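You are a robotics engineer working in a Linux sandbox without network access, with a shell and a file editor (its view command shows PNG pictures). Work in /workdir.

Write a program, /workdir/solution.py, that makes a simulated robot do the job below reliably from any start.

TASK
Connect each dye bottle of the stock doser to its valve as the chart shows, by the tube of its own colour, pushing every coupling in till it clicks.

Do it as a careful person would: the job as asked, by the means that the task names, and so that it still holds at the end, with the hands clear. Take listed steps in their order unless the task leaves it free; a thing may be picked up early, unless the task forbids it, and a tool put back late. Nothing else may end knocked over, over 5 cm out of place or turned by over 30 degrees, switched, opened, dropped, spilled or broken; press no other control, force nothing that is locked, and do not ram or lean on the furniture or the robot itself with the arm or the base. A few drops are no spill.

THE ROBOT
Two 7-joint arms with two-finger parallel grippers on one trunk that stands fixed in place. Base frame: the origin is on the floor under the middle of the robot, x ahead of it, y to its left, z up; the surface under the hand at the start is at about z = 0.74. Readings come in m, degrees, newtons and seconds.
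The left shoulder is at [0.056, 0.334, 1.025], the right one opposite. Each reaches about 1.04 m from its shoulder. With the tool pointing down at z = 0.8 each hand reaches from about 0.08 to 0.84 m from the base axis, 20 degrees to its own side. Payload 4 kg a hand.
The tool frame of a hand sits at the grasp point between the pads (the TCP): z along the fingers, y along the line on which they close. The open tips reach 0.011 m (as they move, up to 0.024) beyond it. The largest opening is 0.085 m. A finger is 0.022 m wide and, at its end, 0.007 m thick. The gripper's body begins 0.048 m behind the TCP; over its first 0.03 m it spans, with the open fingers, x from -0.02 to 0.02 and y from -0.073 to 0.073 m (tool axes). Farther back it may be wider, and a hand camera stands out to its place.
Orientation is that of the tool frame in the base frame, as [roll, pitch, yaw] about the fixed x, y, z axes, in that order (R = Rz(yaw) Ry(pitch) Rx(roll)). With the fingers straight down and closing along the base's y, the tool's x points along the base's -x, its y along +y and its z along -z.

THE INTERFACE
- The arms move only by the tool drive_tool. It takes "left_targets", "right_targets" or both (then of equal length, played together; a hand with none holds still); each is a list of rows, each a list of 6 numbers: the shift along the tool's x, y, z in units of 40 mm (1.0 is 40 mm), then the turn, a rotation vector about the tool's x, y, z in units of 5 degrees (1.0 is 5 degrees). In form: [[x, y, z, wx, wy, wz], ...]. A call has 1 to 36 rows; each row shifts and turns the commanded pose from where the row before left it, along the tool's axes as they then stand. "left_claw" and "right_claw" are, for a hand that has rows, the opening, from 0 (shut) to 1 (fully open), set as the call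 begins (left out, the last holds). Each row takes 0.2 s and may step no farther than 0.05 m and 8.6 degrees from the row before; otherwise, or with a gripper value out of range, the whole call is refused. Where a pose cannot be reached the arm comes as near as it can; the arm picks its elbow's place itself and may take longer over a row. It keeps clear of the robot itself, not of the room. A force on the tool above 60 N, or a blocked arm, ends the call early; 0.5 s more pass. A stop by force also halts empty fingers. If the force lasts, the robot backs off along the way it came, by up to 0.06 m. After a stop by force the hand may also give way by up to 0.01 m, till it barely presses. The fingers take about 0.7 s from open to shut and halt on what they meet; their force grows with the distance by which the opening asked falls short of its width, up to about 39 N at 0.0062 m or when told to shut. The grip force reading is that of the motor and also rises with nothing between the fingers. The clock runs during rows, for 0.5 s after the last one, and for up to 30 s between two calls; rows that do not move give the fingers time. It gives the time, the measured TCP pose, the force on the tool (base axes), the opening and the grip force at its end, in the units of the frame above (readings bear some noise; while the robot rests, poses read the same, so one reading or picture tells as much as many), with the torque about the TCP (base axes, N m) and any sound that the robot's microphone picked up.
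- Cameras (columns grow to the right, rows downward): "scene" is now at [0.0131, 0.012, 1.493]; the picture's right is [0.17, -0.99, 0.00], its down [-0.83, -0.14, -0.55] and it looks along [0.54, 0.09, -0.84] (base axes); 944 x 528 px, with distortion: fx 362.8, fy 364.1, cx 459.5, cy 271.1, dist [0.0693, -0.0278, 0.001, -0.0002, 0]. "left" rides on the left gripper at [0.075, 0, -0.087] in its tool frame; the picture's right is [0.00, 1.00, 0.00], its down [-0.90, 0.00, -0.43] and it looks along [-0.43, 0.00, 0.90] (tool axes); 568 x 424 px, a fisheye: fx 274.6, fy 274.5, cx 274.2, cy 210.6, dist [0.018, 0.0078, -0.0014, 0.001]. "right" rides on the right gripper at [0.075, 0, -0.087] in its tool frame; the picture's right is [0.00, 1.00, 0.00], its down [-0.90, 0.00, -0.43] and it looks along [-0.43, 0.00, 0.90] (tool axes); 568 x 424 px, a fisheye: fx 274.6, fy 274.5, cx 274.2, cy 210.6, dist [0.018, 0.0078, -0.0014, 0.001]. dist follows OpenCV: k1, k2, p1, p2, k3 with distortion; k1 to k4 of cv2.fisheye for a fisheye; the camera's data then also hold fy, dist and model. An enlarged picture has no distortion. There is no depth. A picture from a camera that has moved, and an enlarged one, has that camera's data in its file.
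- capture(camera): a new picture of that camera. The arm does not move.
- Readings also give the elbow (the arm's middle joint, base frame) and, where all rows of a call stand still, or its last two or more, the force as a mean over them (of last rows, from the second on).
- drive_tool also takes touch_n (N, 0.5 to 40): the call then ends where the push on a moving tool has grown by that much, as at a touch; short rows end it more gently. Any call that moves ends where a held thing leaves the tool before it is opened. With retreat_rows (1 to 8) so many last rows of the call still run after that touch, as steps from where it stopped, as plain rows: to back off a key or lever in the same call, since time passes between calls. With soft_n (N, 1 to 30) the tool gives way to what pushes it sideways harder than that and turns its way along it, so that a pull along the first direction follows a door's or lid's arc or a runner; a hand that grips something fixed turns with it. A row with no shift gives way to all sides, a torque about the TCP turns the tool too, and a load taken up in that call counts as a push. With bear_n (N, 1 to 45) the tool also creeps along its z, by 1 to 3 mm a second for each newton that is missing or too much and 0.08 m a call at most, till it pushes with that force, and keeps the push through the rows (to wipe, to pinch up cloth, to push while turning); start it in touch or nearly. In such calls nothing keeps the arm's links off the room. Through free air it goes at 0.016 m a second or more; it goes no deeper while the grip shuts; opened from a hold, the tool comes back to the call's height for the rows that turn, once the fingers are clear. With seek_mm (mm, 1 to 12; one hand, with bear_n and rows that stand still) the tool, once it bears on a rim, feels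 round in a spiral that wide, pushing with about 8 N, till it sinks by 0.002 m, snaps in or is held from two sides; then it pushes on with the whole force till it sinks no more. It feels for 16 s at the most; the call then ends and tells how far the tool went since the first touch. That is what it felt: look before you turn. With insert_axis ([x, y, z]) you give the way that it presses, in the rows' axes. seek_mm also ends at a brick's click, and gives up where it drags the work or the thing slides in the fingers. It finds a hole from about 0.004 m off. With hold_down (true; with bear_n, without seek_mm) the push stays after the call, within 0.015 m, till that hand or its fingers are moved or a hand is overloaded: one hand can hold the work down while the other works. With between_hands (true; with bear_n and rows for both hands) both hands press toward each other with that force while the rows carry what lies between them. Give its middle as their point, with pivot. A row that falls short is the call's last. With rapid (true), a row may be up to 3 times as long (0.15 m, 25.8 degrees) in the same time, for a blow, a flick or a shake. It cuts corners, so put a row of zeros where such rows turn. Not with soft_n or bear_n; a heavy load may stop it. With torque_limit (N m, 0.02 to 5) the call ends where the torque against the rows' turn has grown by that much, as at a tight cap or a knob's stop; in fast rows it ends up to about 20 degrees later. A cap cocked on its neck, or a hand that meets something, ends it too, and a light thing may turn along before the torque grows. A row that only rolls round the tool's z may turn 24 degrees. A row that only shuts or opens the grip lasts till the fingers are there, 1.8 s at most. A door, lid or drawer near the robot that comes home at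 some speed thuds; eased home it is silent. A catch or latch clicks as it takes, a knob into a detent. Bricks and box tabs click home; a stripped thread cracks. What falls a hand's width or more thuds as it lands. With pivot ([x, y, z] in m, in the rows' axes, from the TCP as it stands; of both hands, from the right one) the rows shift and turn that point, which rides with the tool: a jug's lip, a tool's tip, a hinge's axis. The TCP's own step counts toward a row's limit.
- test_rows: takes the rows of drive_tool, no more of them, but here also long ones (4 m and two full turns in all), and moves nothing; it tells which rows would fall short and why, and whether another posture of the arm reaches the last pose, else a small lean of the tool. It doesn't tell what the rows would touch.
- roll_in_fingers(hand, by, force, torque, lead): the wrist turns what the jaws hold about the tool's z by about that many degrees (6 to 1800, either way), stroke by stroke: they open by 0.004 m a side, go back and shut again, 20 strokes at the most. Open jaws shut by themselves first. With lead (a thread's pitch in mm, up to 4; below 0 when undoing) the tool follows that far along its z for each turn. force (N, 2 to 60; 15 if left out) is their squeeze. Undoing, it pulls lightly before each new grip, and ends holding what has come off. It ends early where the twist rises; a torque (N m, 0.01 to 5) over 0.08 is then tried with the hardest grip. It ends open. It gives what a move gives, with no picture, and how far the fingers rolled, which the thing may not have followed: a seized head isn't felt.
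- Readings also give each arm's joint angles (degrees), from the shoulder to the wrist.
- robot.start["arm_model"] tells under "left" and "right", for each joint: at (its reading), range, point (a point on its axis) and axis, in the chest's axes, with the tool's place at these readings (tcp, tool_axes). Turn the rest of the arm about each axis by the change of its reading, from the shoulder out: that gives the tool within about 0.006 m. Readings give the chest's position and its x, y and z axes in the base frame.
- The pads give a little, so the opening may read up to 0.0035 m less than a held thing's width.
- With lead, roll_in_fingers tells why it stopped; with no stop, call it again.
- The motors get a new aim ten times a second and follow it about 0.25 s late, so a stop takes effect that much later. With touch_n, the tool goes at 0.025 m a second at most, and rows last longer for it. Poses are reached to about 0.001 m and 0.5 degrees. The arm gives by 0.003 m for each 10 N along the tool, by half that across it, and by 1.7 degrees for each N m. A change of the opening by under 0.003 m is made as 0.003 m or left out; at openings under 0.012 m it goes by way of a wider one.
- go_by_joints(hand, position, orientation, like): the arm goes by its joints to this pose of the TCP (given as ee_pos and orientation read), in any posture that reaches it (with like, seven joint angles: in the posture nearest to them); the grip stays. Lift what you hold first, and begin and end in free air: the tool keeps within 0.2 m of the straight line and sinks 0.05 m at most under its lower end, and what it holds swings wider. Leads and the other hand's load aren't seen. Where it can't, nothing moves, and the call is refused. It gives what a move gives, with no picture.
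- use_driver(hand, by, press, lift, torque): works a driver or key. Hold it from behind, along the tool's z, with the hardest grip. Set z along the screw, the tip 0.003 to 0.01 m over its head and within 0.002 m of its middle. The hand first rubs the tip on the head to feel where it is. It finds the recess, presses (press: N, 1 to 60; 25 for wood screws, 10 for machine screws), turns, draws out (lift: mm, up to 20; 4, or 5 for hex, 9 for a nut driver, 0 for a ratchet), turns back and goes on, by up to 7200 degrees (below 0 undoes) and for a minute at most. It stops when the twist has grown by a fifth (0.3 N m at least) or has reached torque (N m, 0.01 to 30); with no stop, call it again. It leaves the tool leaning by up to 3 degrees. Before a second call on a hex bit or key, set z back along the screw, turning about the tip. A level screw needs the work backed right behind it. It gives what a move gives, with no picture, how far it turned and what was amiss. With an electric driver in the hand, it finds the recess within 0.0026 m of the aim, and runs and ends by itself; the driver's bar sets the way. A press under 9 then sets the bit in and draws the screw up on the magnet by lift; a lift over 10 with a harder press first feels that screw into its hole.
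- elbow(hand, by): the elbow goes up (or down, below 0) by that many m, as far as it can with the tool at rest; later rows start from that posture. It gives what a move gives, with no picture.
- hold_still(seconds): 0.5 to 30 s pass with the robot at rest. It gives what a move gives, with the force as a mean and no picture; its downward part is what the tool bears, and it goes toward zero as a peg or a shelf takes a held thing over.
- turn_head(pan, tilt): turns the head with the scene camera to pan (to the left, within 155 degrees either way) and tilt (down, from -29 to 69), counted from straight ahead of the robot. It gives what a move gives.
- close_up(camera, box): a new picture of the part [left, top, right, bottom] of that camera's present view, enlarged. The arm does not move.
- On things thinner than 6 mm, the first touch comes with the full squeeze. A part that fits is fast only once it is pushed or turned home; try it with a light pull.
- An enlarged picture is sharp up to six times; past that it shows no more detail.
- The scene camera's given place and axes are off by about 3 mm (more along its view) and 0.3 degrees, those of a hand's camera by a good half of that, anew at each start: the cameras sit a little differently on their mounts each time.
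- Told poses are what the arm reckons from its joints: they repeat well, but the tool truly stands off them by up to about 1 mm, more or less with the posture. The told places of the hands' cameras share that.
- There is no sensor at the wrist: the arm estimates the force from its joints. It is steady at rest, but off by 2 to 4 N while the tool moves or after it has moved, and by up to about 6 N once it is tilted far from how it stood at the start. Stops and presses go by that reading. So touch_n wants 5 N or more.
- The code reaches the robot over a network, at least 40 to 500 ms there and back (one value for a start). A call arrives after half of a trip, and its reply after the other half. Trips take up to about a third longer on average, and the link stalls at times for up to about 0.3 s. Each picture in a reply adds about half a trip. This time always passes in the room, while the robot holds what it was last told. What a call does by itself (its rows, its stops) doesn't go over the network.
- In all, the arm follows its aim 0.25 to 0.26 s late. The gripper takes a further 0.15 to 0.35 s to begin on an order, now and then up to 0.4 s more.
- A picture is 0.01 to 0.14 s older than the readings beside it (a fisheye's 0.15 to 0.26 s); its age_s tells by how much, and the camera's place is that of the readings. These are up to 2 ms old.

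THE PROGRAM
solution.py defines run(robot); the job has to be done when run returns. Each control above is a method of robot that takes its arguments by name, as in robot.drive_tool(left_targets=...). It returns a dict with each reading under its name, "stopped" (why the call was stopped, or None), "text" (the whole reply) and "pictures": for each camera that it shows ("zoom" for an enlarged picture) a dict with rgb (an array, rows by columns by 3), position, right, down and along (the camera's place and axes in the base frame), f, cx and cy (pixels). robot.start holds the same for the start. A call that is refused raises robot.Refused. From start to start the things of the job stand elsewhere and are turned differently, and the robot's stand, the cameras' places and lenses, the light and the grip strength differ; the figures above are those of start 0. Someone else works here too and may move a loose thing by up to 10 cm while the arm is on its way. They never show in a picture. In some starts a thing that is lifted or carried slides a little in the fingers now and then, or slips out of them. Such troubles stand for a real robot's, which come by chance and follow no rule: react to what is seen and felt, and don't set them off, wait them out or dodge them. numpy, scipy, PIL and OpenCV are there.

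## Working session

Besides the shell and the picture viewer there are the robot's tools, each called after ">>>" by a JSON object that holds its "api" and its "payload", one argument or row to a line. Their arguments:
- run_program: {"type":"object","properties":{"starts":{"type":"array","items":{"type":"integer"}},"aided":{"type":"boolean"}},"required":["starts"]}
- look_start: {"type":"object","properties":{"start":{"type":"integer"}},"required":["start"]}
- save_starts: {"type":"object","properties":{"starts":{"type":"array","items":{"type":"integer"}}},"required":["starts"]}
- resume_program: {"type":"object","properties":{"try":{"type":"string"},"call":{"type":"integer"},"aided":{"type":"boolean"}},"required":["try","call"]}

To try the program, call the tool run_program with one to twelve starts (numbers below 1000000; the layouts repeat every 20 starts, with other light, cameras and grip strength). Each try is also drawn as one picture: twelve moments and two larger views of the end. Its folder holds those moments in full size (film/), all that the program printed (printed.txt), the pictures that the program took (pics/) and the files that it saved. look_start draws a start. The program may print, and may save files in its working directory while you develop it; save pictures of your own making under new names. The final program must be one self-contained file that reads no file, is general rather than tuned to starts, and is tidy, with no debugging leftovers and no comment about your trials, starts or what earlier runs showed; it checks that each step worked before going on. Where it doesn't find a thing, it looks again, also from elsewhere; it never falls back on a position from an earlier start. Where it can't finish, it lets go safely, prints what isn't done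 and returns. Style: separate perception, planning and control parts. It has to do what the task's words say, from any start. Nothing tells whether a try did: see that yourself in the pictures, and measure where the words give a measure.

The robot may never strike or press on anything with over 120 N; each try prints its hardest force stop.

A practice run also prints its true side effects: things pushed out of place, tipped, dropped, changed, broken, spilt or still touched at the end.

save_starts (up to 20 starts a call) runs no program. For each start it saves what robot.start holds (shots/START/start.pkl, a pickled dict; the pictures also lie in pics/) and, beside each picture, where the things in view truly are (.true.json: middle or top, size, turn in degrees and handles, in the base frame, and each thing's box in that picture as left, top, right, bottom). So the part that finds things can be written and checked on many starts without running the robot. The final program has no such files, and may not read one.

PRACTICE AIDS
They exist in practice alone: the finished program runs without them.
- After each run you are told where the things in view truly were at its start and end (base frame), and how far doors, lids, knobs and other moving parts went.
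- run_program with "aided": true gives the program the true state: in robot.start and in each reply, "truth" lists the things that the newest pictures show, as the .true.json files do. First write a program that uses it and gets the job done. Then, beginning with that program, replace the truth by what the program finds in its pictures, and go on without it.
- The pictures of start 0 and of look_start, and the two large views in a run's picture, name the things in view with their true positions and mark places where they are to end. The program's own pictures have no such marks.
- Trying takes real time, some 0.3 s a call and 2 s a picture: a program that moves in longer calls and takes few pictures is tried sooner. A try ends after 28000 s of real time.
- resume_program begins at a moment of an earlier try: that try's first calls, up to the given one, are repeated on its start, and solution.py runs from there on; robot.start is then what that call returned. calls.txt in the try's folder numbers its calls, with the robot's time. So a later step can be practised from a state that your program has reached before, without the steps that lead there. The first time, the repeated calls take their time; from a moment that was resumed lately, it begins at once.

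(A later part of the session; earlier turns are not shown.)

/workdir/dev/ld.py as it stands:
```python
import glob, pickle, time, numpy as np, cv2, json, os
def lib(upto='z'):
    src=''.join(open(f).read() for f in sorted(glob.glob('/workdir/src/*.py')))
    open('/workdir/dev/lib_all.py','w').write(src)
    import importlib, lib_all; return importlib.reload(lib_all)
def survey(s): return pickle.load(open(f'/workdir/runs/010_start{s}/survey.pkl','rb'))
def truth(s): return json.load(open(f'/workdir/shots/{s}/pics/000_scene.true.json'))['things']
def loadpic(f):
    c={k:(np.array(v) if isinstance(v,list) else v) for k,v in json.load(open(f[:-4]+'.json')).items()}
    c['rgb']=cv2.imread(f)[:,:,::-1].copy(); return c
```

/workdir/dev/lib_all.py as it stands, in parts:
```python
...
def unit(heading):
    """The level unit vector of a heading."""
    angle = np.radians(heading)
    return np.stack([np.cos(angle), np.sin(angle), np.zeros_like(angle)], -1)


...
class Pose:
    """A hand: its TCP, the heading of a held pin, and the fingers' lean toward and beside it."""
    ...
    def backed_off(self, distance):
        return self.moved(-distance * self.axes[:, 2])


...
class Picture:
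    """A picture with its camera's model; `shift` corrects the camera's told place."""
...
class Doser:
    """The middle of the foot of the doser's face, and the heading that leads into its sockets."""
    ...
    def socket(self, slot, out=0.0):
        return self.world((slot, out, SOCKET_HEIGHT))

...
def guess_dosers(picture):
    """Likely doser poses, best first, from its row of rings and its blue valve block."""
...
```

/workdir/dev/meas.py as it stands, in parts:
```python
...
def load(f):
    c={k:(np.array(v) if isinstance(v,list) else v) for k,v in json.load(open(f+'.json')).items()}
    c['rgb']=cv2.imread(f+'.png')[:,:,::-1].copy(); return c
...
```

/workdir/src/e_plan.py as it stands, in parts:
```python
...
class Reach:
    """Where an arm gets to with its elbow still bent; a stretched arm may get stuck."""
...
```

```bash
cd /workdir; cat > dev/notes.py <<'EOF'
# usage: notes.py RUN FROM TO
import sys,re
a,b=int(sys.argv[2]),int(sys.argv[3])
for l in open(f'/workdir/runs/{sys.argv[1]}/notes.txt'):
    m=re.match(r'\s*#(\d+)',l)
    if m and a<=int(m[1])<=b and 'look_closely' not in l: print(l.rstrip()[:int(sys.argv[4]) if len(sys.argv)>4 else 300])
EOF
python dev/notes.py 018_start1 490 520; echo; python dev/notes.py 018_start17 333 385; echo; python dev/notes.py 018_start5 329 354
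```

```text
#500-501 choose_grasp[left <plug red(0.391,0.102,0.7485,109,0,s1.43) 0.21> 278xG(r8.5,d5.5,l12,r0,o27,c0.00)] -> G(r8.5,d5.5,l12,r0,o27,c0.00)
#501-505 pick[left G(r8.5,d5.5,l12,r0,o27,c0.00) red(0.392,0.101,0.7485,112,0,s1.49) red(0.391,0.102,0.7485,109,0,s1.43)] -> H(-0.6,18.4,11.8) P(0.3943,0.0976,0.7664,112.4,11.8) w0.0168 g39.5 F[1.4, 0.7, 0.0] t723.4 err(-0.8,0.6,-1.5,tilt93,dip0)
#505-507 carry[left P(0.4598,0.2051,0.7909,5.9,11.8)] -> None P(0.4594,0.2049,0.7904,5.8,11.7) w0.0168 g40.2 F[0.4, 0.1, 0.4] t734.1
#507-509 check_hold[left H(-0.6,18.4,11.8) red] -> [pic H(-1.8,18.7,4.8)] geo err(-0.6,-0.3,-1.1,tilt96,dip0) new err(0.6,-0.3,0.3,tilt96,dip-7) read [0.0012 -7 0.4459]
#505-509 plug_in[left red 0.21 H(-0.6,18.4,11.8)] TROUBLE the red coupling slid in the fingers P(0.4597,0.2051,0.7908,5.8,11.7) w0.0168 g39.9 F[0.7, 0.1, 0.5] t735.2
#490-509 do[<plug red(0.391,0.102,0.7485,109,0,s1.43) 0.21> left 109.2 True] TROUBLE the red coupling slid in the fingers
#510-511 carry[left P(0.4205,0.1503,0.7789,5.8,4.8)] -> None P(0.4203,0.1502,0.7785,5.8,4.9) w0.0168 g40.2 F[-0.4, 1.2, 0.2] t740.1
#509-513 lay_down[left [0.4256 0.1535 0.7696] [5.839]] -> None P(0.4217,0.1502,0.7666,5.8,4.8) w0.0272 g0.1 F[1.0, -0.2, -0.4] t742.9
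#509-513 let_go[left] -> None P(0.4217,0.1502,0.7666,5.8,4.8) w0.0272 g0.1 F[1.0, -0.2, -0.4] t742.9
  #514 t=746.4 None ['heard: thud, thud']
#514-515 survey[] -> None plugged [-0.2095, -0.1615, -0.1135, -0.0655, 0.054, 0.106, 0.158] red(0.558,0.285,0.7485,59,0,s1.48)L3
#515-515 choose_hand[<plug red(0.558,0.285,0.7485,59,0,s1.48) 0.21>] -> None

#343-344 choose_grasp[left <plug red(0.479,0.017,0.7485,94,0,s1.41) 0.21> 424xG(r3.0,d4.0,l-6,r0,o16,c1.58)] -> G(r3.0,d4.0,l-6,r0,o16,c1.58)
#344-348 pick[left G(r3.0,d4.0,l-6,r0,o16,c1.58) red(0.475,0.017,0.7499,90,6,s1.44) red(0.479,0.017,0.7485,94,0,s1.41)] -> H(31.1,19.2,0.1) P(0.4757,0.0501,0.7658,89.9,-5.9) w0.0063 g27.8 F[-0.2, 0.6, 0.6] t553.7 err(-0.4,0.5,0.7,tilt86,dip6)
#349-350 carry[left P(0.4591,0.0686,0.7797,89.6,0.1)] -> None P(0.4593,0.0688,0.7799,89.4,0.1) w0.0063 g27.6 F[0.6, 1.1, 1.5] t557.3
#348-352 lay_down[left [0.4755 0.0172 0.7499] [89.62]] -> None P(0.4593,0.0687,0.7676,89.5,0.0) w0.0159 g0.1 F[1.4, -0.7, 2.0] t560.4
#333-352 do[<plug red(0.479,0.017,0.7485,94,0,s1.41) 0.21> left 93.75 True] -> None
#353-354 survey[] -> None plugged [-0.2095, -0.1615, -0.1135, -0.0655, 0.054, 0.106, 0.158] red(0.463,0.035,0.7485,96,0,s1.44)L101
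#354-355 choose_hand[<plug red(0.463,0.035,0.7485,96,0,s1.44) 0.21>] -> [left 96.25 True]
#365-366 choose_grasp[left <plug red(0.463,0.035,0.7485,96,0,s1.44) 0.21> 424xG(r8.5,d6.8,l6,r0,o27,c0.00)] -> G(r8.5,d6.8,l6,r0,o27,c0.00)
#366-370 pick[left G(r8.5,d6.8,l6,r0,o27,c0.00) red(0.460,0.035,0.7499,96,6,s1.42) red(0.463,0.035,0.7485,96,0,s1.44)] -> H(-0.2,16.7,11.7) P(0.4593,0.0330,0.7665,96.4,5.7) w0.0166 g28.6 F[-2.1, -0.1, 1.6] t586.5 err(0.2,-0.5,0.7,tilt89,dip6)
#370-372 carry[left P(0.5595,0.1147,0.7893,1.5,11.7)] -> None P(0.5595,0.1148,0.7895,1.3,11.6) w0.0166 g29.3 F[0.6, -0.2, 2.6] t597.5
#372-374 check_hold[left H(-0.2,16.7,11.7) red] -> [pic H(-2.7,17.2,4.7)] geo err(-1.5,0.1,0.2,tilt95,dip0) new err(1.0,0.1,1.6,tilt95,dip-7) read [0.0026 -7 0.5155]
#370-374 plug_in[left red 0.21 H(-0.2,16.7,11.7)] TROUBLE the red coupling slid in the fingers P(0.5595,0.1147,0.7895,1.3,11.6) w0.0166 g29.2 F[0.7, 0.0, 2.5] t598.8
#355-374 do[<plug red(0.463,0.035,0.7485,96,0,s1.44) 0.21> left 96.25 True] TROUBLE the red coupling slid in the fingers
#375-376 carry[left P(0.5082,0.0749,0.7774,1.3,4.7)] -> None P(0.5074,0.0746,0.7774,1.5,4.9) w0.0166 g29.0 F[0.3, -0.1, -0.3] t603.9
  #377 t=605.6 stopped in row 4 (left hand): the force on the tool changed by as much as was asked; the commanded pose now lies on the row's line, as far along as the tool got ["stopped in row 4 (left hand): the force on the tool changed by as much as was asked; the commanded pose now lies on the ro
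#374-378 lay_down[left [0.5113 0.0749 0.769 ] [1.34]] -> None P(0.5083,0.0748,0.7665,1.5,4.9) w0.0266 g0.6 F[-0.9, -0.8, 1.1] t607.1
#374-378 let_go[left] -> None P(0.5083,0.0748,0.7665,1.5,4.9) w0.0266 g0.6 F[-0.9, -0.8, 1.1] t607.1
  #379 t=611.5 None ['heard: thud']
#379-380 survey[] -> None plugged [-0.2095, -0.1615, -0.1135, -0.0655, 0.054, 0.106, 0.158] red(0.646,0.169,0.7485,73,0,s1.01)L1
#380-380 choose_hand[<plug red(0.646,0.169,0.7485,73,0,s1.01) 0.21>] -> None

#339-340 choose_grasp[left <plug red(0.250,0.149,0.7485,83,0,s1.51) 0.21> 271xG(r8.5,d5.5,l12,r0,o27,c0.00)] -> G(r8.5,d5.5,l12,r0,o27,c0.00)
#340-344 pick[left G(r8.5,d5.5,l12,r0,o27,c0.00) red(0.252,0.151,0.7485,84,0,s1.49) red(0.250,0.149,0.7485,83,0,s1.51)] -> H(-0.9,17.6,12.1) P(0.2516,0.1463,0.7655,84.2,12.1) w0.0168 g32.5 F[1.0, 1.0, 2.1] t582.6 err(2.2,1.4,-0.5,tilt90,dip0)
#344-346 carry[left P(0.4319,0.2855,0.7900,-2.2,12.1)] TROUBLE the left hand did not reach its goal P(0.4290,0.2816,0.8129,-0.7,12.0) w0.0168 g32.8 F[0.2, 0.5, 1.6] t597.1
#344-346 plug_in[left red 0.21 H(-0.9,17.6,12.1)] TROUBLE the left hand did not reach its goal P(0.4290,0.2816,0.8129,-0.7,12.0) w0.0168 g32.8 F[0.2, 0.5, 1.6] t597.1
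#329-346 do[<plug red(0.250,0.149,0.7485,83,0,s1.51) 0.21> left 83 True] TROUBLE the left hand did not reach its goal
#347-348 carry[left P(0.3351,0.2145,0.7775,-0.7,12.1)] -> None P(0.3353,0.2148,0.7764,-0.7,12.2) w0.0168 g33.0 F[0.2, 0.2, -0.4] t606.8
  #349 t=608.8 stopped in row 4 (left hand): the force on the tool changed by as much as was asked; the commanded pose now lies on the row's line, as far along as the tool got ["stopped in row 4 (left hand): the force on the tool changed by as much as was asked; the commanded pose now lies on the ro
#346-350 lay_down[left [0.3397 0.2155 0.7807] [-0.6713]] -> None P(0.3356,0.2143,0.7655,-0.7,12.2) w0.0268 g0.9 F[0.1, 0.9, 1.1] t610.3
#346-350 let_go[left] -> None P(0.3356,0.2143,0.7655,-0.7,12.2) w0.0268 g0.9 F[0.1, 0.9, 1.1] t610.3
  #351 t=614.0 None ['heard: thud']
#352-353 survey[] -> None plugged [-0.2095, -0.1615, -0.1135, -0.0655, 0.054, 0.106, 0.158] red(0.406,0.253,0.7485,58,0,s1.49)L101
#353-354 choose_hand[<plug red(0.406,0.253,0.7485,58,0,s1.49) 0.21>] -> [left 58.5 True]
#354-392 do[<plug red(0.406,0.253,0.7485,58,0,s1.49) 0.21> left 58.5 True] -> None
```

```bash
cd /workdir; cat dev/sheet.py; python dev/sheet.py 3 520 018.1:survey:13,14 018.1:hand:-1 018.17:survey:11,12 018.17:hand:-1
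```

```text
# usage: sheet.py COLS WIDTH RUN:KIND:i,j,k ... ; KIND: survey | hover | hand ; 1-based indices (surveys as in brief.py)
import sys, glob, json, subprocess, cv2, numpy as np
cols,w=map(int,sys.argv[1:3]); ims=[]
for a in sys.argv[3:]:
    run,kind,idx=a.split(':'); fs=[]
    for f in sorted(glob.glob(f'/workdir/runs/{run.replace(".","_start")}/pics/*.png')):
        c=json.load(open(f[:-4]+'.json')); z=c['position'][2]
        k='survey' if z>1.3 and 'zoom' in f else 'full' if z>1.3 else 'hand' if 'zoom' in f else 'hover'
        if '000_' not in f and kind==k: fs.append(f)
    off=1 if kind=='survey' and not 'r' in idx else 0; idx=idx.replace('r','')
    for i in eval('['+idx+']'):
        im=cv2.imread(fs[i-1+off] if i>0 else fs[i])
        if kind=='survey': im=im[:,:int(im.shape[1]*.86)]
        h=int(w*.68); s=min(w/im.shape[1],h/im.shape[0]); im=cv2.resize(im,None,fx=s,fy=s,interpolation=cv2.INTER_AREA); c=np.zeros((h,w,3),np.uint8); c[:im.shape[0],:im.shape[1]]=im[:h,:w]
        cv2.putText(c,f'{run}:{i}',(4,16),0,.55,(255,0,255),2); ims.append(c)
ims+=[ims[0]*0]*(-len(ims)%cols); cv2.imwrite('/workdir/view/t.png',np.vstack([np.hstack(ims[i:i+cols]) for i in range(0,len(ims),cols)]))
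```

View /workdir/view/t.png

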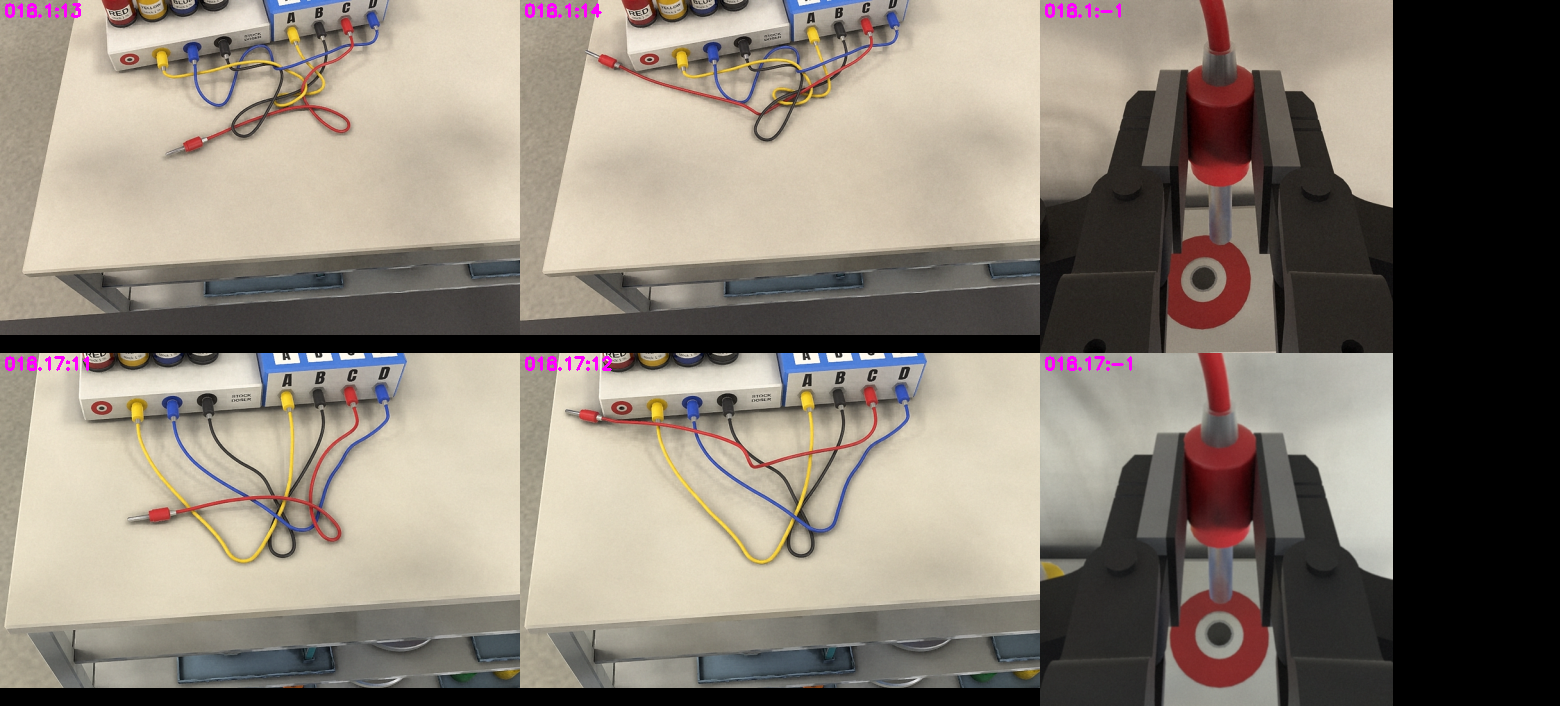

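```bash
cd /workdir; cat dev/t_all.py; python dev/t_all.py; ls -la view | tail -5
```

```text
from ld import *; L=lib(); ims=[]
for s in range(20):
    st=pickle.load(open(f'/workdir/shots/{s}/start.pkl','rb'))
    T=[t for c in ('scene','left','right') for t in json.load(open(f'/workdir/shots/{s}/pics/000_{c}.true.json'))['things']]
    P=L.Picture(st['pictures']['scene']); D=[t for t in T if t['name']=='stock doser']
    if D: D=D[0]; h=D['yaw']+90; f=np.array(D['centre'])-0.063*L.unit(h); d=L.Doser(f[0],f[1],h)
    else: d=L.guess_dosers(P)[0]
    pts=d.world(L.grid(L.span(-0.06,0.40,0.00125),L.span(0.38,-0.24,-0.00155),[0.006])[:,[1,0,2]])
    im=np.uint8(P.colours(pts).reshape(369,-1,3)[:,:,::-1]).copy(); im=cv2.resize(im,(400,297)); cv2.putText(im,str(s),(3,20),0,.7,(255,0,255),2); ims.append(im)
cv2.imwrite('../view/t.png',np.vstack([np.hstack(ims[5*i:5*i+5]) for i in range(4)]))
-rw-r--r--  1 agent agent 2854944 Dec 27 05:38 m3.png
-rw-r--r--  1 agent agent 3057458 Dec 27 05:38 m4.png
-rw-r--r--  1 agent agent 1364961 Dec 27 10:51 t.png
-rw-r--r--  1 agent agent 2178880 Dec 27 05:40 t2.png
-rw-r--r--  1 agent agent 1267247 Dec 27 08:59 u.png
```

View /workdir/view/t.png

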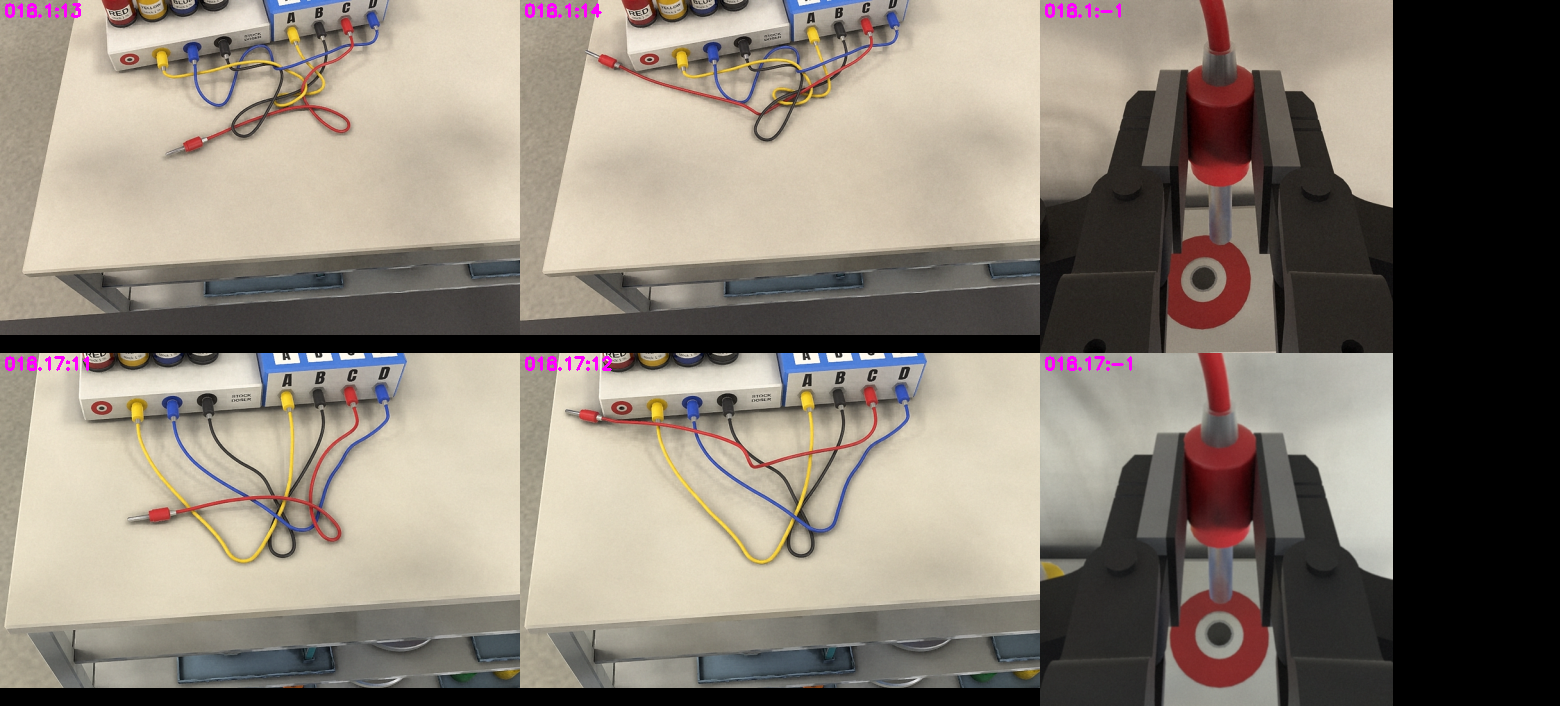

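```bash
cd /workdir/dev; sed -i "s#'../view/t.png'#'/workdir/view/t.png'#" t_all.py; python t_all.py
```

```text
(no output)
```

View /workdir/view/t.png

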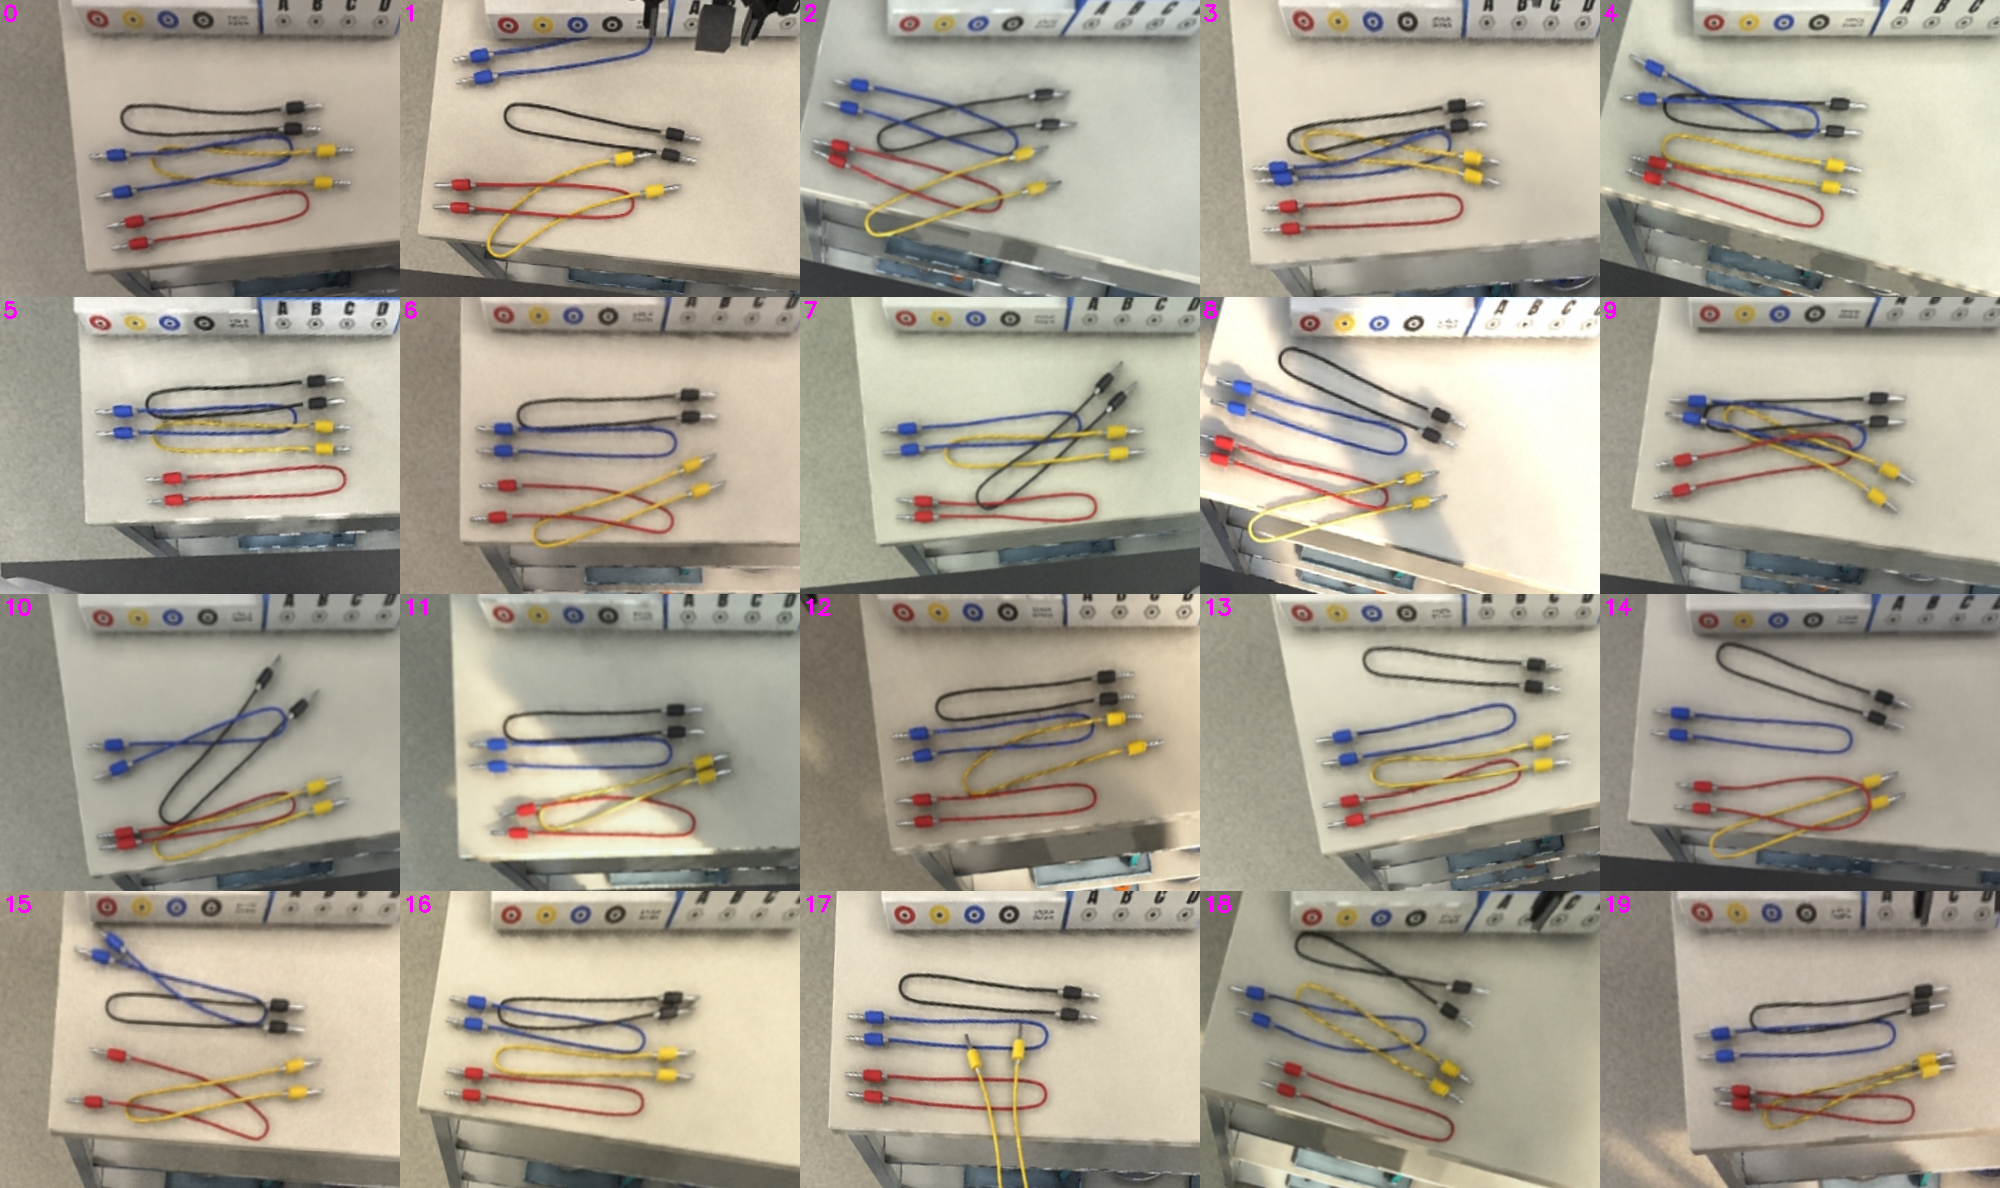

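```bash
cd /workdir; python dev/sheet.py 5 400 018.3:survey:5,6,7,8,9,10,13,14,15,22 018.15:survey:5,6,7,9,10,11,12,14,17,18; grep -h 'choose_hand\|lay_down\|find_doser' runs/018_start3/notes.txt | sed -n '1p;8,22p' | cut -c1-210; grep -h 'choose_hand\|lay_down\|find_doser' runs/018_start15/notes.txt | sed -n '1p;6,22p' | cut -c1-210
```

```text
#2-6 find_doser[] -> None D(0.6921,-0.0478,-5.42)
#208-209 choose_hand[<plug blue(0.531,0.175,0.7485,116,0,s1.31) -0.2095>] -> [left 116.2 False] 
#224-228 lay_down[left [ 0.5259 -0.0353  0.7608] [14.83 39.83]] -> None P(0.5308,0.0115,0.7675,39.8,11.5) w0.0269 g0.0 F[0.3, 0.1, 0.1] t336.2
#230-231 choose_hand[<plug blue(0.571,0.107,0.7485,6,0,s1.20) -0.2095>] -> [left 5.5 False] 
#246-250 lay_down[left [ 0.5465 -0.0695  0.7608] [14.83 39.83]] -> None P(0.5170,-0.1241,0.7686,14.8,7.0) w0.026 g0.0 F[-0.5, 0.2, 1.1] t380.4
#252-255 choose_hand[<plug blue(0.511,-0.089,0.7485,78,0,s1.27) -0.2095>] -> [left 77.75 False] 
#270-274 lay_down[left [ 0.5126 -0.1668  0.7666] [14.83 39.83]] -> None P(0.5046,-0.1719,0.7692,14.8,7.4) w0.0272 g0.1 F[0.1, 0.2, 0.4] t420.0
#276-278 choose_hand[<plug blue(0.475,0.157,0.7485,105,0,s1.35) -0.2095>] -> [right -255.2 True] 
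#320-321 choose_hand[<plug blue(0.571,-0.152,0.7485,168,0,s1.15) 0.106>] -> [right -192.2 True] 
#335-336 choose_hand[<plug blue(0.571,-0.153,0.7485,167,0,s1.15) 0.106>] -> [right -193 True] 
#350-351 choose_hand[<plug blue(0.571,-0.153,0.7485,167,0,s1.15) 0.106>] -> [right -193 True] 
#365-366 choose_hand[<plug red(0.450,0.210,0.7485,89,0,s1.46) -0.1615>] -> [left 89.25 False] 
#381-385 lay_down[left [0.4878 0.006  0.7608] [14.83 39.83]] -> None P(0.4897,0.0044,0.7678,40.1,12.2) w0.0263 g0.0 F[0.1, -0.2, -0.2] t608.0
#387-388 choose_hand[<plug red(0.489,0.012,0.7485,34,0,s1.42) -0.1615>] -> [right 33.75 True] 
#437-438 choose_hand[<plug blue(0.571,-0.152,0.7485,168,0,s1.22) 0.106>] -> [right -192.2 True] 
#460-461 choose_hand[<plug blue(0.570,-0.152,0.7485,168,0,s1.22) 0.106>] -> [right -192.2 True] 
#2-6 find_doser[] -> None D(0.6650,-0.1017,3.52)
#191-192 choose_hand[<plug blue(0.609,0.101,0.7485,59,0,s1.30) -0.2095>] -> [left 59.25 False] 
#205-206 choose_hand[<plug blue(0.589,0.113,0.7485,78,0,s1.22) -0.2095>] -> [left 78.5 False] 
#221-225 lay_down[left [ 0.5577 -0.1046  0.7608] [24.43 49.43]] -> None P(0.5405,-0.1775,0.7716,24.7,-0.1) w0.0166 g0.1 F[2.0, -0.9, 3.7] t343.4
#228-229 choose_hand[<plug blue(0.520,-0.178,0.7485,-20,0,s1.19) -0.2095>] -> [right -20 True] 
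#244-248 lay_down[right [ 0.5202 -0.1786  0.7504] [-19.62]] -> None P(0.5593,-0.2433,0.7657,-19.3,-0.4) w0.0158 g0.5 F[-0.6, -0.6, 1.5] t378.2
#250-251 choose_hand[<plug blue(0.583,0.044,0.7485,52,0,s0.95) -0.2095>] -> [left 52.25 False] 
#264-265 choose_hand[<plug blue(0.503,-0.182,0.7485,-30,0,s1.39) -0.2095>] -> [right -30 True] 
#283-287 lay_down[right [ 0.5519 -0.249   0.7716] [4.588]] -> None P(0.5511,-0.2592,0.7704,4.6,1.0) w0.0263 g0.0 F[0.4, -1.5, 2.3] t448.6
#289-290 choose_hand[<draw blue(0.577,-0.063,0.7485,60,0,s0.00) None>] -> None 
#290-290 choose_hand[<plug blue(0.627,0.031,0.7485,64,0,s1.05) -0.2095>] -> None 
#290-291 choose_hand[<plug blue(0.570,-0.241,0.7485,-19,0,s1.14) -0.2095>] -> [right -19.25 True] 
#306-310 lay_down[right [ 0.5697 -0.2417  0.7504] [-18.5]] -> None P(0.5897,-0.2862,0.7691,-18.3,0.1) w0.0169 g0.1 F[-0.4, -0.9, 0.7] t479.4
#312-313 choose_hand[<draw blue(0.574,-0.067,0.7485,57,0,s0.00) None>] -> None 
#313-313 choose_hand[<plug blue(0.628,0.031,0.7485,66,0,s1.05) -0.2095>] -> None 
#313-314 choose_hand[<plug blue(0.564,-0.258,0.7485,-30,0,s1.21) -0.2095>] -> [right -30 True] 
#352-352 choose_hand[<plug blue(0.630,0.027,0.7485,72,0,s1.08) 0.106>] -> None 
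#352-353 choose_hand[<draw blue(0.577,-0.099,0.7485,58,0,s0.00) None>] -> None 
```

View /workdir/view/t.png

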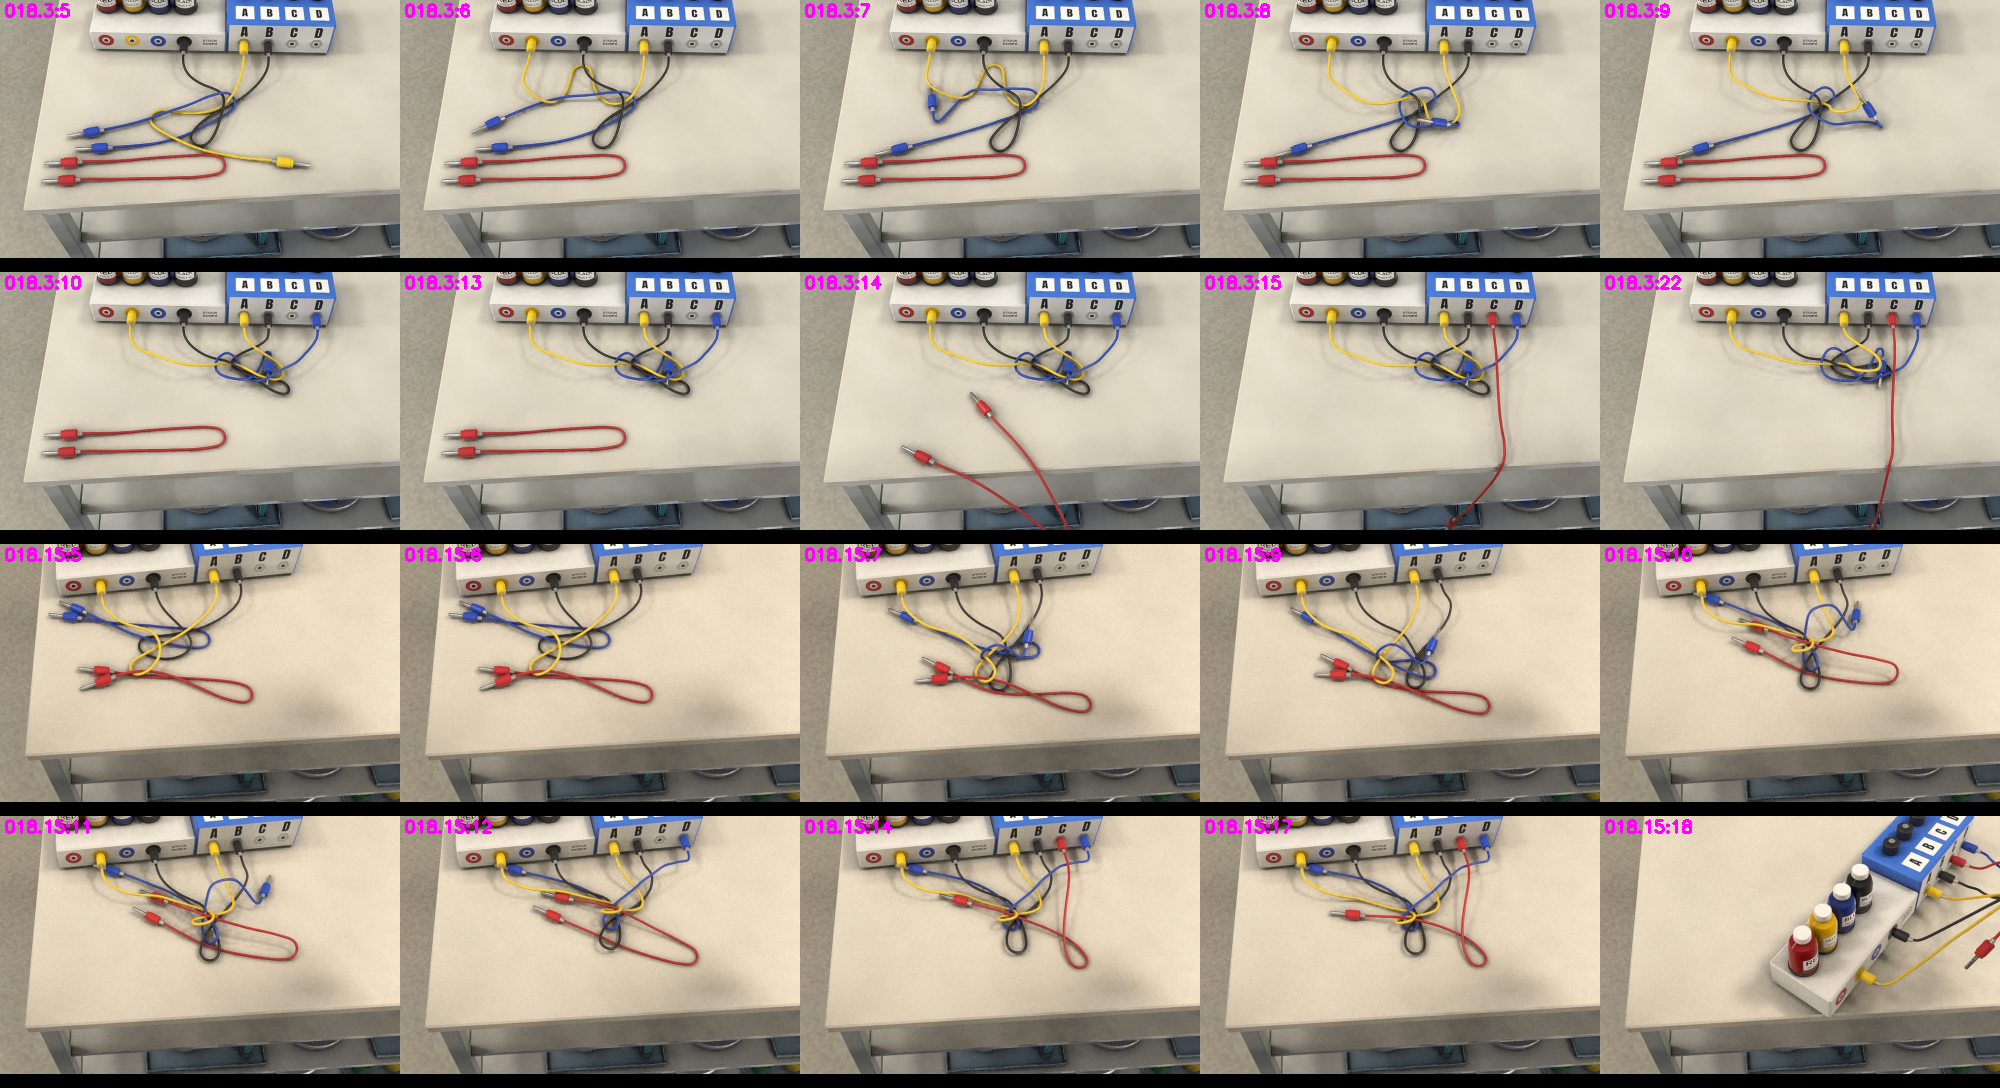

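```bash
cd /workdir/dev; cat ld.py; cat > t_reach.py <<'EOF'
from ld import *; L=lib()
for s in range(20):
    st=pickle.load(open(f'/workdir/shots/{s}/start.pkl','rb'))
    T=[t for c in ('scene','left','right') for t in json.load(open(f'/workdir/shots/{s}/pics/000_{c}.true.json'))['things']]
    P=L.Picture(st['pictures']['scene']); D=[t for t in T if t['name']=='stock doser']
    if D: D=D[0]; h=D['yaw']+90; f=np.array(D['centre'])-0.063*L.unit(h); d=L.Doser(f[0],f[1],h)
    else: d=L.guess_dosers(P)[0]
    R={h:L.Reach(st,h) for h in L.SIDES}
    def slack(h,p): r=R[h]; return 1000*(r.length-r.MARGIN-np.linalg.norm(p.backed_off(r.hand_length).position-r.shoulder))
    out=f'{s:2d} D({d.x:.2f},{d.y:.2f},{d.heading:3.0f}) L@D/C '
    for slot in (-0.2095,-0.1615):
        for roll in (0,-15,-25):
            c=d.socket(slot,L.PIN_TIP+L.SEATED_GAP-0.02); p=L.Pose(c,d.heading,12,roll).backed_off(0.0185)
            out+=f'{slack("left",p):4.0f}'
        out+=' |'
    seen=[]
    for t in T:
        if t['name'] in('blue coupling','red coupling') and not any(np.linalg.norm(np.subtract(t['centre'],c))<0.005 for c in seen):
            seen.append(t['centre']); c=np.array(t['centre'])-0.0115*L.unit(90)
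            out+=f' {t["name"][0]}({c[0]:.2f},{c[1]:.2f})'+','.join(f'{slack("right",L.Pose(c,90,l).backed_off(0.0185)):.0f}' for l in (0,12,22))
    print(out)
print(R['left'].length,R['left'].hand_length,R['left'].shoulder)
EOF
python t_reach.py
```

```text
import glob, pickle, time, numpy as np, cv2, json, os
def lib(upto='z'):
    src=''.join(open(f).read() for f in sorted(glob.glob('/workdir/src/*.py')))
    open('/workdir/dev/lib_all.py','w').write(src)
    import importlib, lib_all; return importlib.reload(lib_all)
def survey(s): return pickle.load(open(f'/workdir/runs/010_start{s}/survey.pkl','rb'))
def truth(s): return json.load(open(f'/workdir/shots/{s}/pics/000_scene.true.json'))['things']
def loadpic(f):
    c={k:(np.array(v) if isinstance(v,list) else v) for k,v in json.load(open(f[:-4]+'.json')).items()}
    c['rgb']=cv2.imread(f)[:,:,::-1].copy(); return c
 0 D(0.60,0.00, -6) L@D/C   11  66  98 |  43  94 124 | r(0.30,0.19)139,200,249 r(0.34,0.19)121,181,228 b(0.38,0.21)86,144,190 b(0.44,0.21)52,108,150
 1 D(0.56,0.00,  6) L@D/C    7  75 117 |  46 112 153 | r(0.27,0.26)87,151,203 r(0.30,0.26)73,136,187 b(0.47,0.25)8,63,106 b(0.50,0.26)-18,36,78
 2 D(0.58,-0.21, 13) L@D/C -196-119 -69 |-152 -75 -26 | r(0.33,0.06)242,298,340 r(0.35,0.06)229,283,324 b(0.41,0.06)192,241,279 b(0.45,0.05)172,219,253
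 3 D(0.69,-0.05, -5) L@D/C  -88 -34  -2 | -57  -6  23 | r(0.42,0.21)66,122,166 r(0.45,0.21)47,101,144 b(0.49,0.21)17,70,110 b(0.51,0.22)1,53,93
 4 D(0.59,-0.06, 15) L@D/C  -93 -18  29 | -50  24  70 | r(0.30,0.17)154,215,264 r(0.33,0.17)145,204,251 b(0.42,0.21)64,120,164 b(0.47,0.21)33,87,129
 5 D(0.50,0.07, -2) L@D/C  119 181 218 | 155 213 248 | r(0.25,0.18)166,230,281 r(0.28,0.19)152,214,264 b(0.36,0.26)56,116,164 b(0.39,0.26)40,99,146
 6 D(0.59,-0.10,  0) L@D/C  -83 -17  24 | -45  19  58 | r(0.30,0.12)202,261,307 r(0.35,0.10)188,243,286 b(0.41,0.11)152,204,244 b(0.44,0.11)130,181,218
 7 D(0.52,-0.12, -6) L@D/C  -34  32  73 |   4  69 108 | r(0.25,0.10)241,303,351 r(0.28,0.10)233,293,340 b(0.36,0.11)181,237,279 b(0.39,0.11)161,215,256
 8 D(0.60,-0.07, 15) L@D/C -104 -29  18 | -61  13  59 | r(0.32,0.22)106,168,216 r(0.35,0.21)95,155,202 b(0.41,0.21)72,129,173 b(0.44,0.21)53,108,151
 9 D(0.59,-0.11,  8) L@D/C -110 -38   8 | -69   3  47 | r(0.30,0.10)215,273,319 r(0.35,0.11)187,242,285 b(0.42,0.10)151,202,240 b(0.44,0.10)136,185,222
10 D(0.56,-0.11, -8) L@D/C  -45  17  55 |  -9  51  86 | r(0.26,0.11)228,289,338 r(0.28,0.11)218,279,327 b(0.37,0.11)175,229,270 b(0.41,0.11)148,200,239
11 D(0.56,0.03, -2) L@D/C   46 105 141 |  80 137 170 | r(0.25,0.23)120,185,237 r(0.29,0.22)121,184,234 b(0.36,0.26)54,115,163 b(0.39,0.26)39,98,144
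12 D(0.63,-0.00, -7) L@D/C   -5  47  78 |  25  74 102 | r(0.35,0.22)90,149,196 r(0.39,0.22)75,133,178 b(0.46,0.21)46,100,142 b(0.49,0.21)23,76,116
13 D(0.58,-0.07,-11) L@D/C  -14  43  76 |  19  72 103 | r(0.31,0.12)201,259,305 r(0.34,0.12)183,240,284 b(0.40,0.11)155,207,247 b(0.44,0.11)131,181,218
14 D(0.54,-0.08,  5) L@D/C  -48  24  69 |  -7  64 107 | r(0.25,0.11)230,293,342 r(0.28,0.11)215,276,323 b(0.36,0.16)140,197,242 b(0.39,0.16)122,177,220
15 D(0.66,-0.10,  4) L@D/C -135 -68 -28 | -97 -32   7 | r(0.36,0.11)177,232,274 r(0.44,0.08)153,202,237 b(0.62,0.09)13,53,81 b(0.59,0.11)20,62,93
16 D(0.65,-0.19,  9) L@D/C -211-138 -92 |-169 -97 -52 | r(0.35,0.05)239,292,331 r(0.38,0.05)217,267,305 b(0.46,0.06)156,202,236 b(0.49,0.06)132,175,207
17 D(0.63,-0.09,  2) L@D/C -107 -42  -2 | -70  -6  32 | r(0.37,0.16)136,193,237 r(0.40,0.16)116,171,213 b(0.46,0.16)82,134,174 b(0.49,0.16)60,110,148
18 D(0.65,-0.14, 15) L@D/C -191-116 -68 |-148 -73 -26 | r(0.35,0.03)249,300,339 r(0.38,0.03)228,277,313 b(0.45,0.10)137,186,223 b(0.48,0.12)98,146,182
19 D(0.69,-0.03, -4) L@D/C  -80 -26   6 | -49   2  32 | r(0.43,0.14)114,167,207 r(0.45,0.14)103,154,193 b(0.51,0.16)51,100,138 b(0.54,0.16)24,72,108
0.735286920221526 0.3095002100160838 [0.05843404 0.33507672 1.0248    ]
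```

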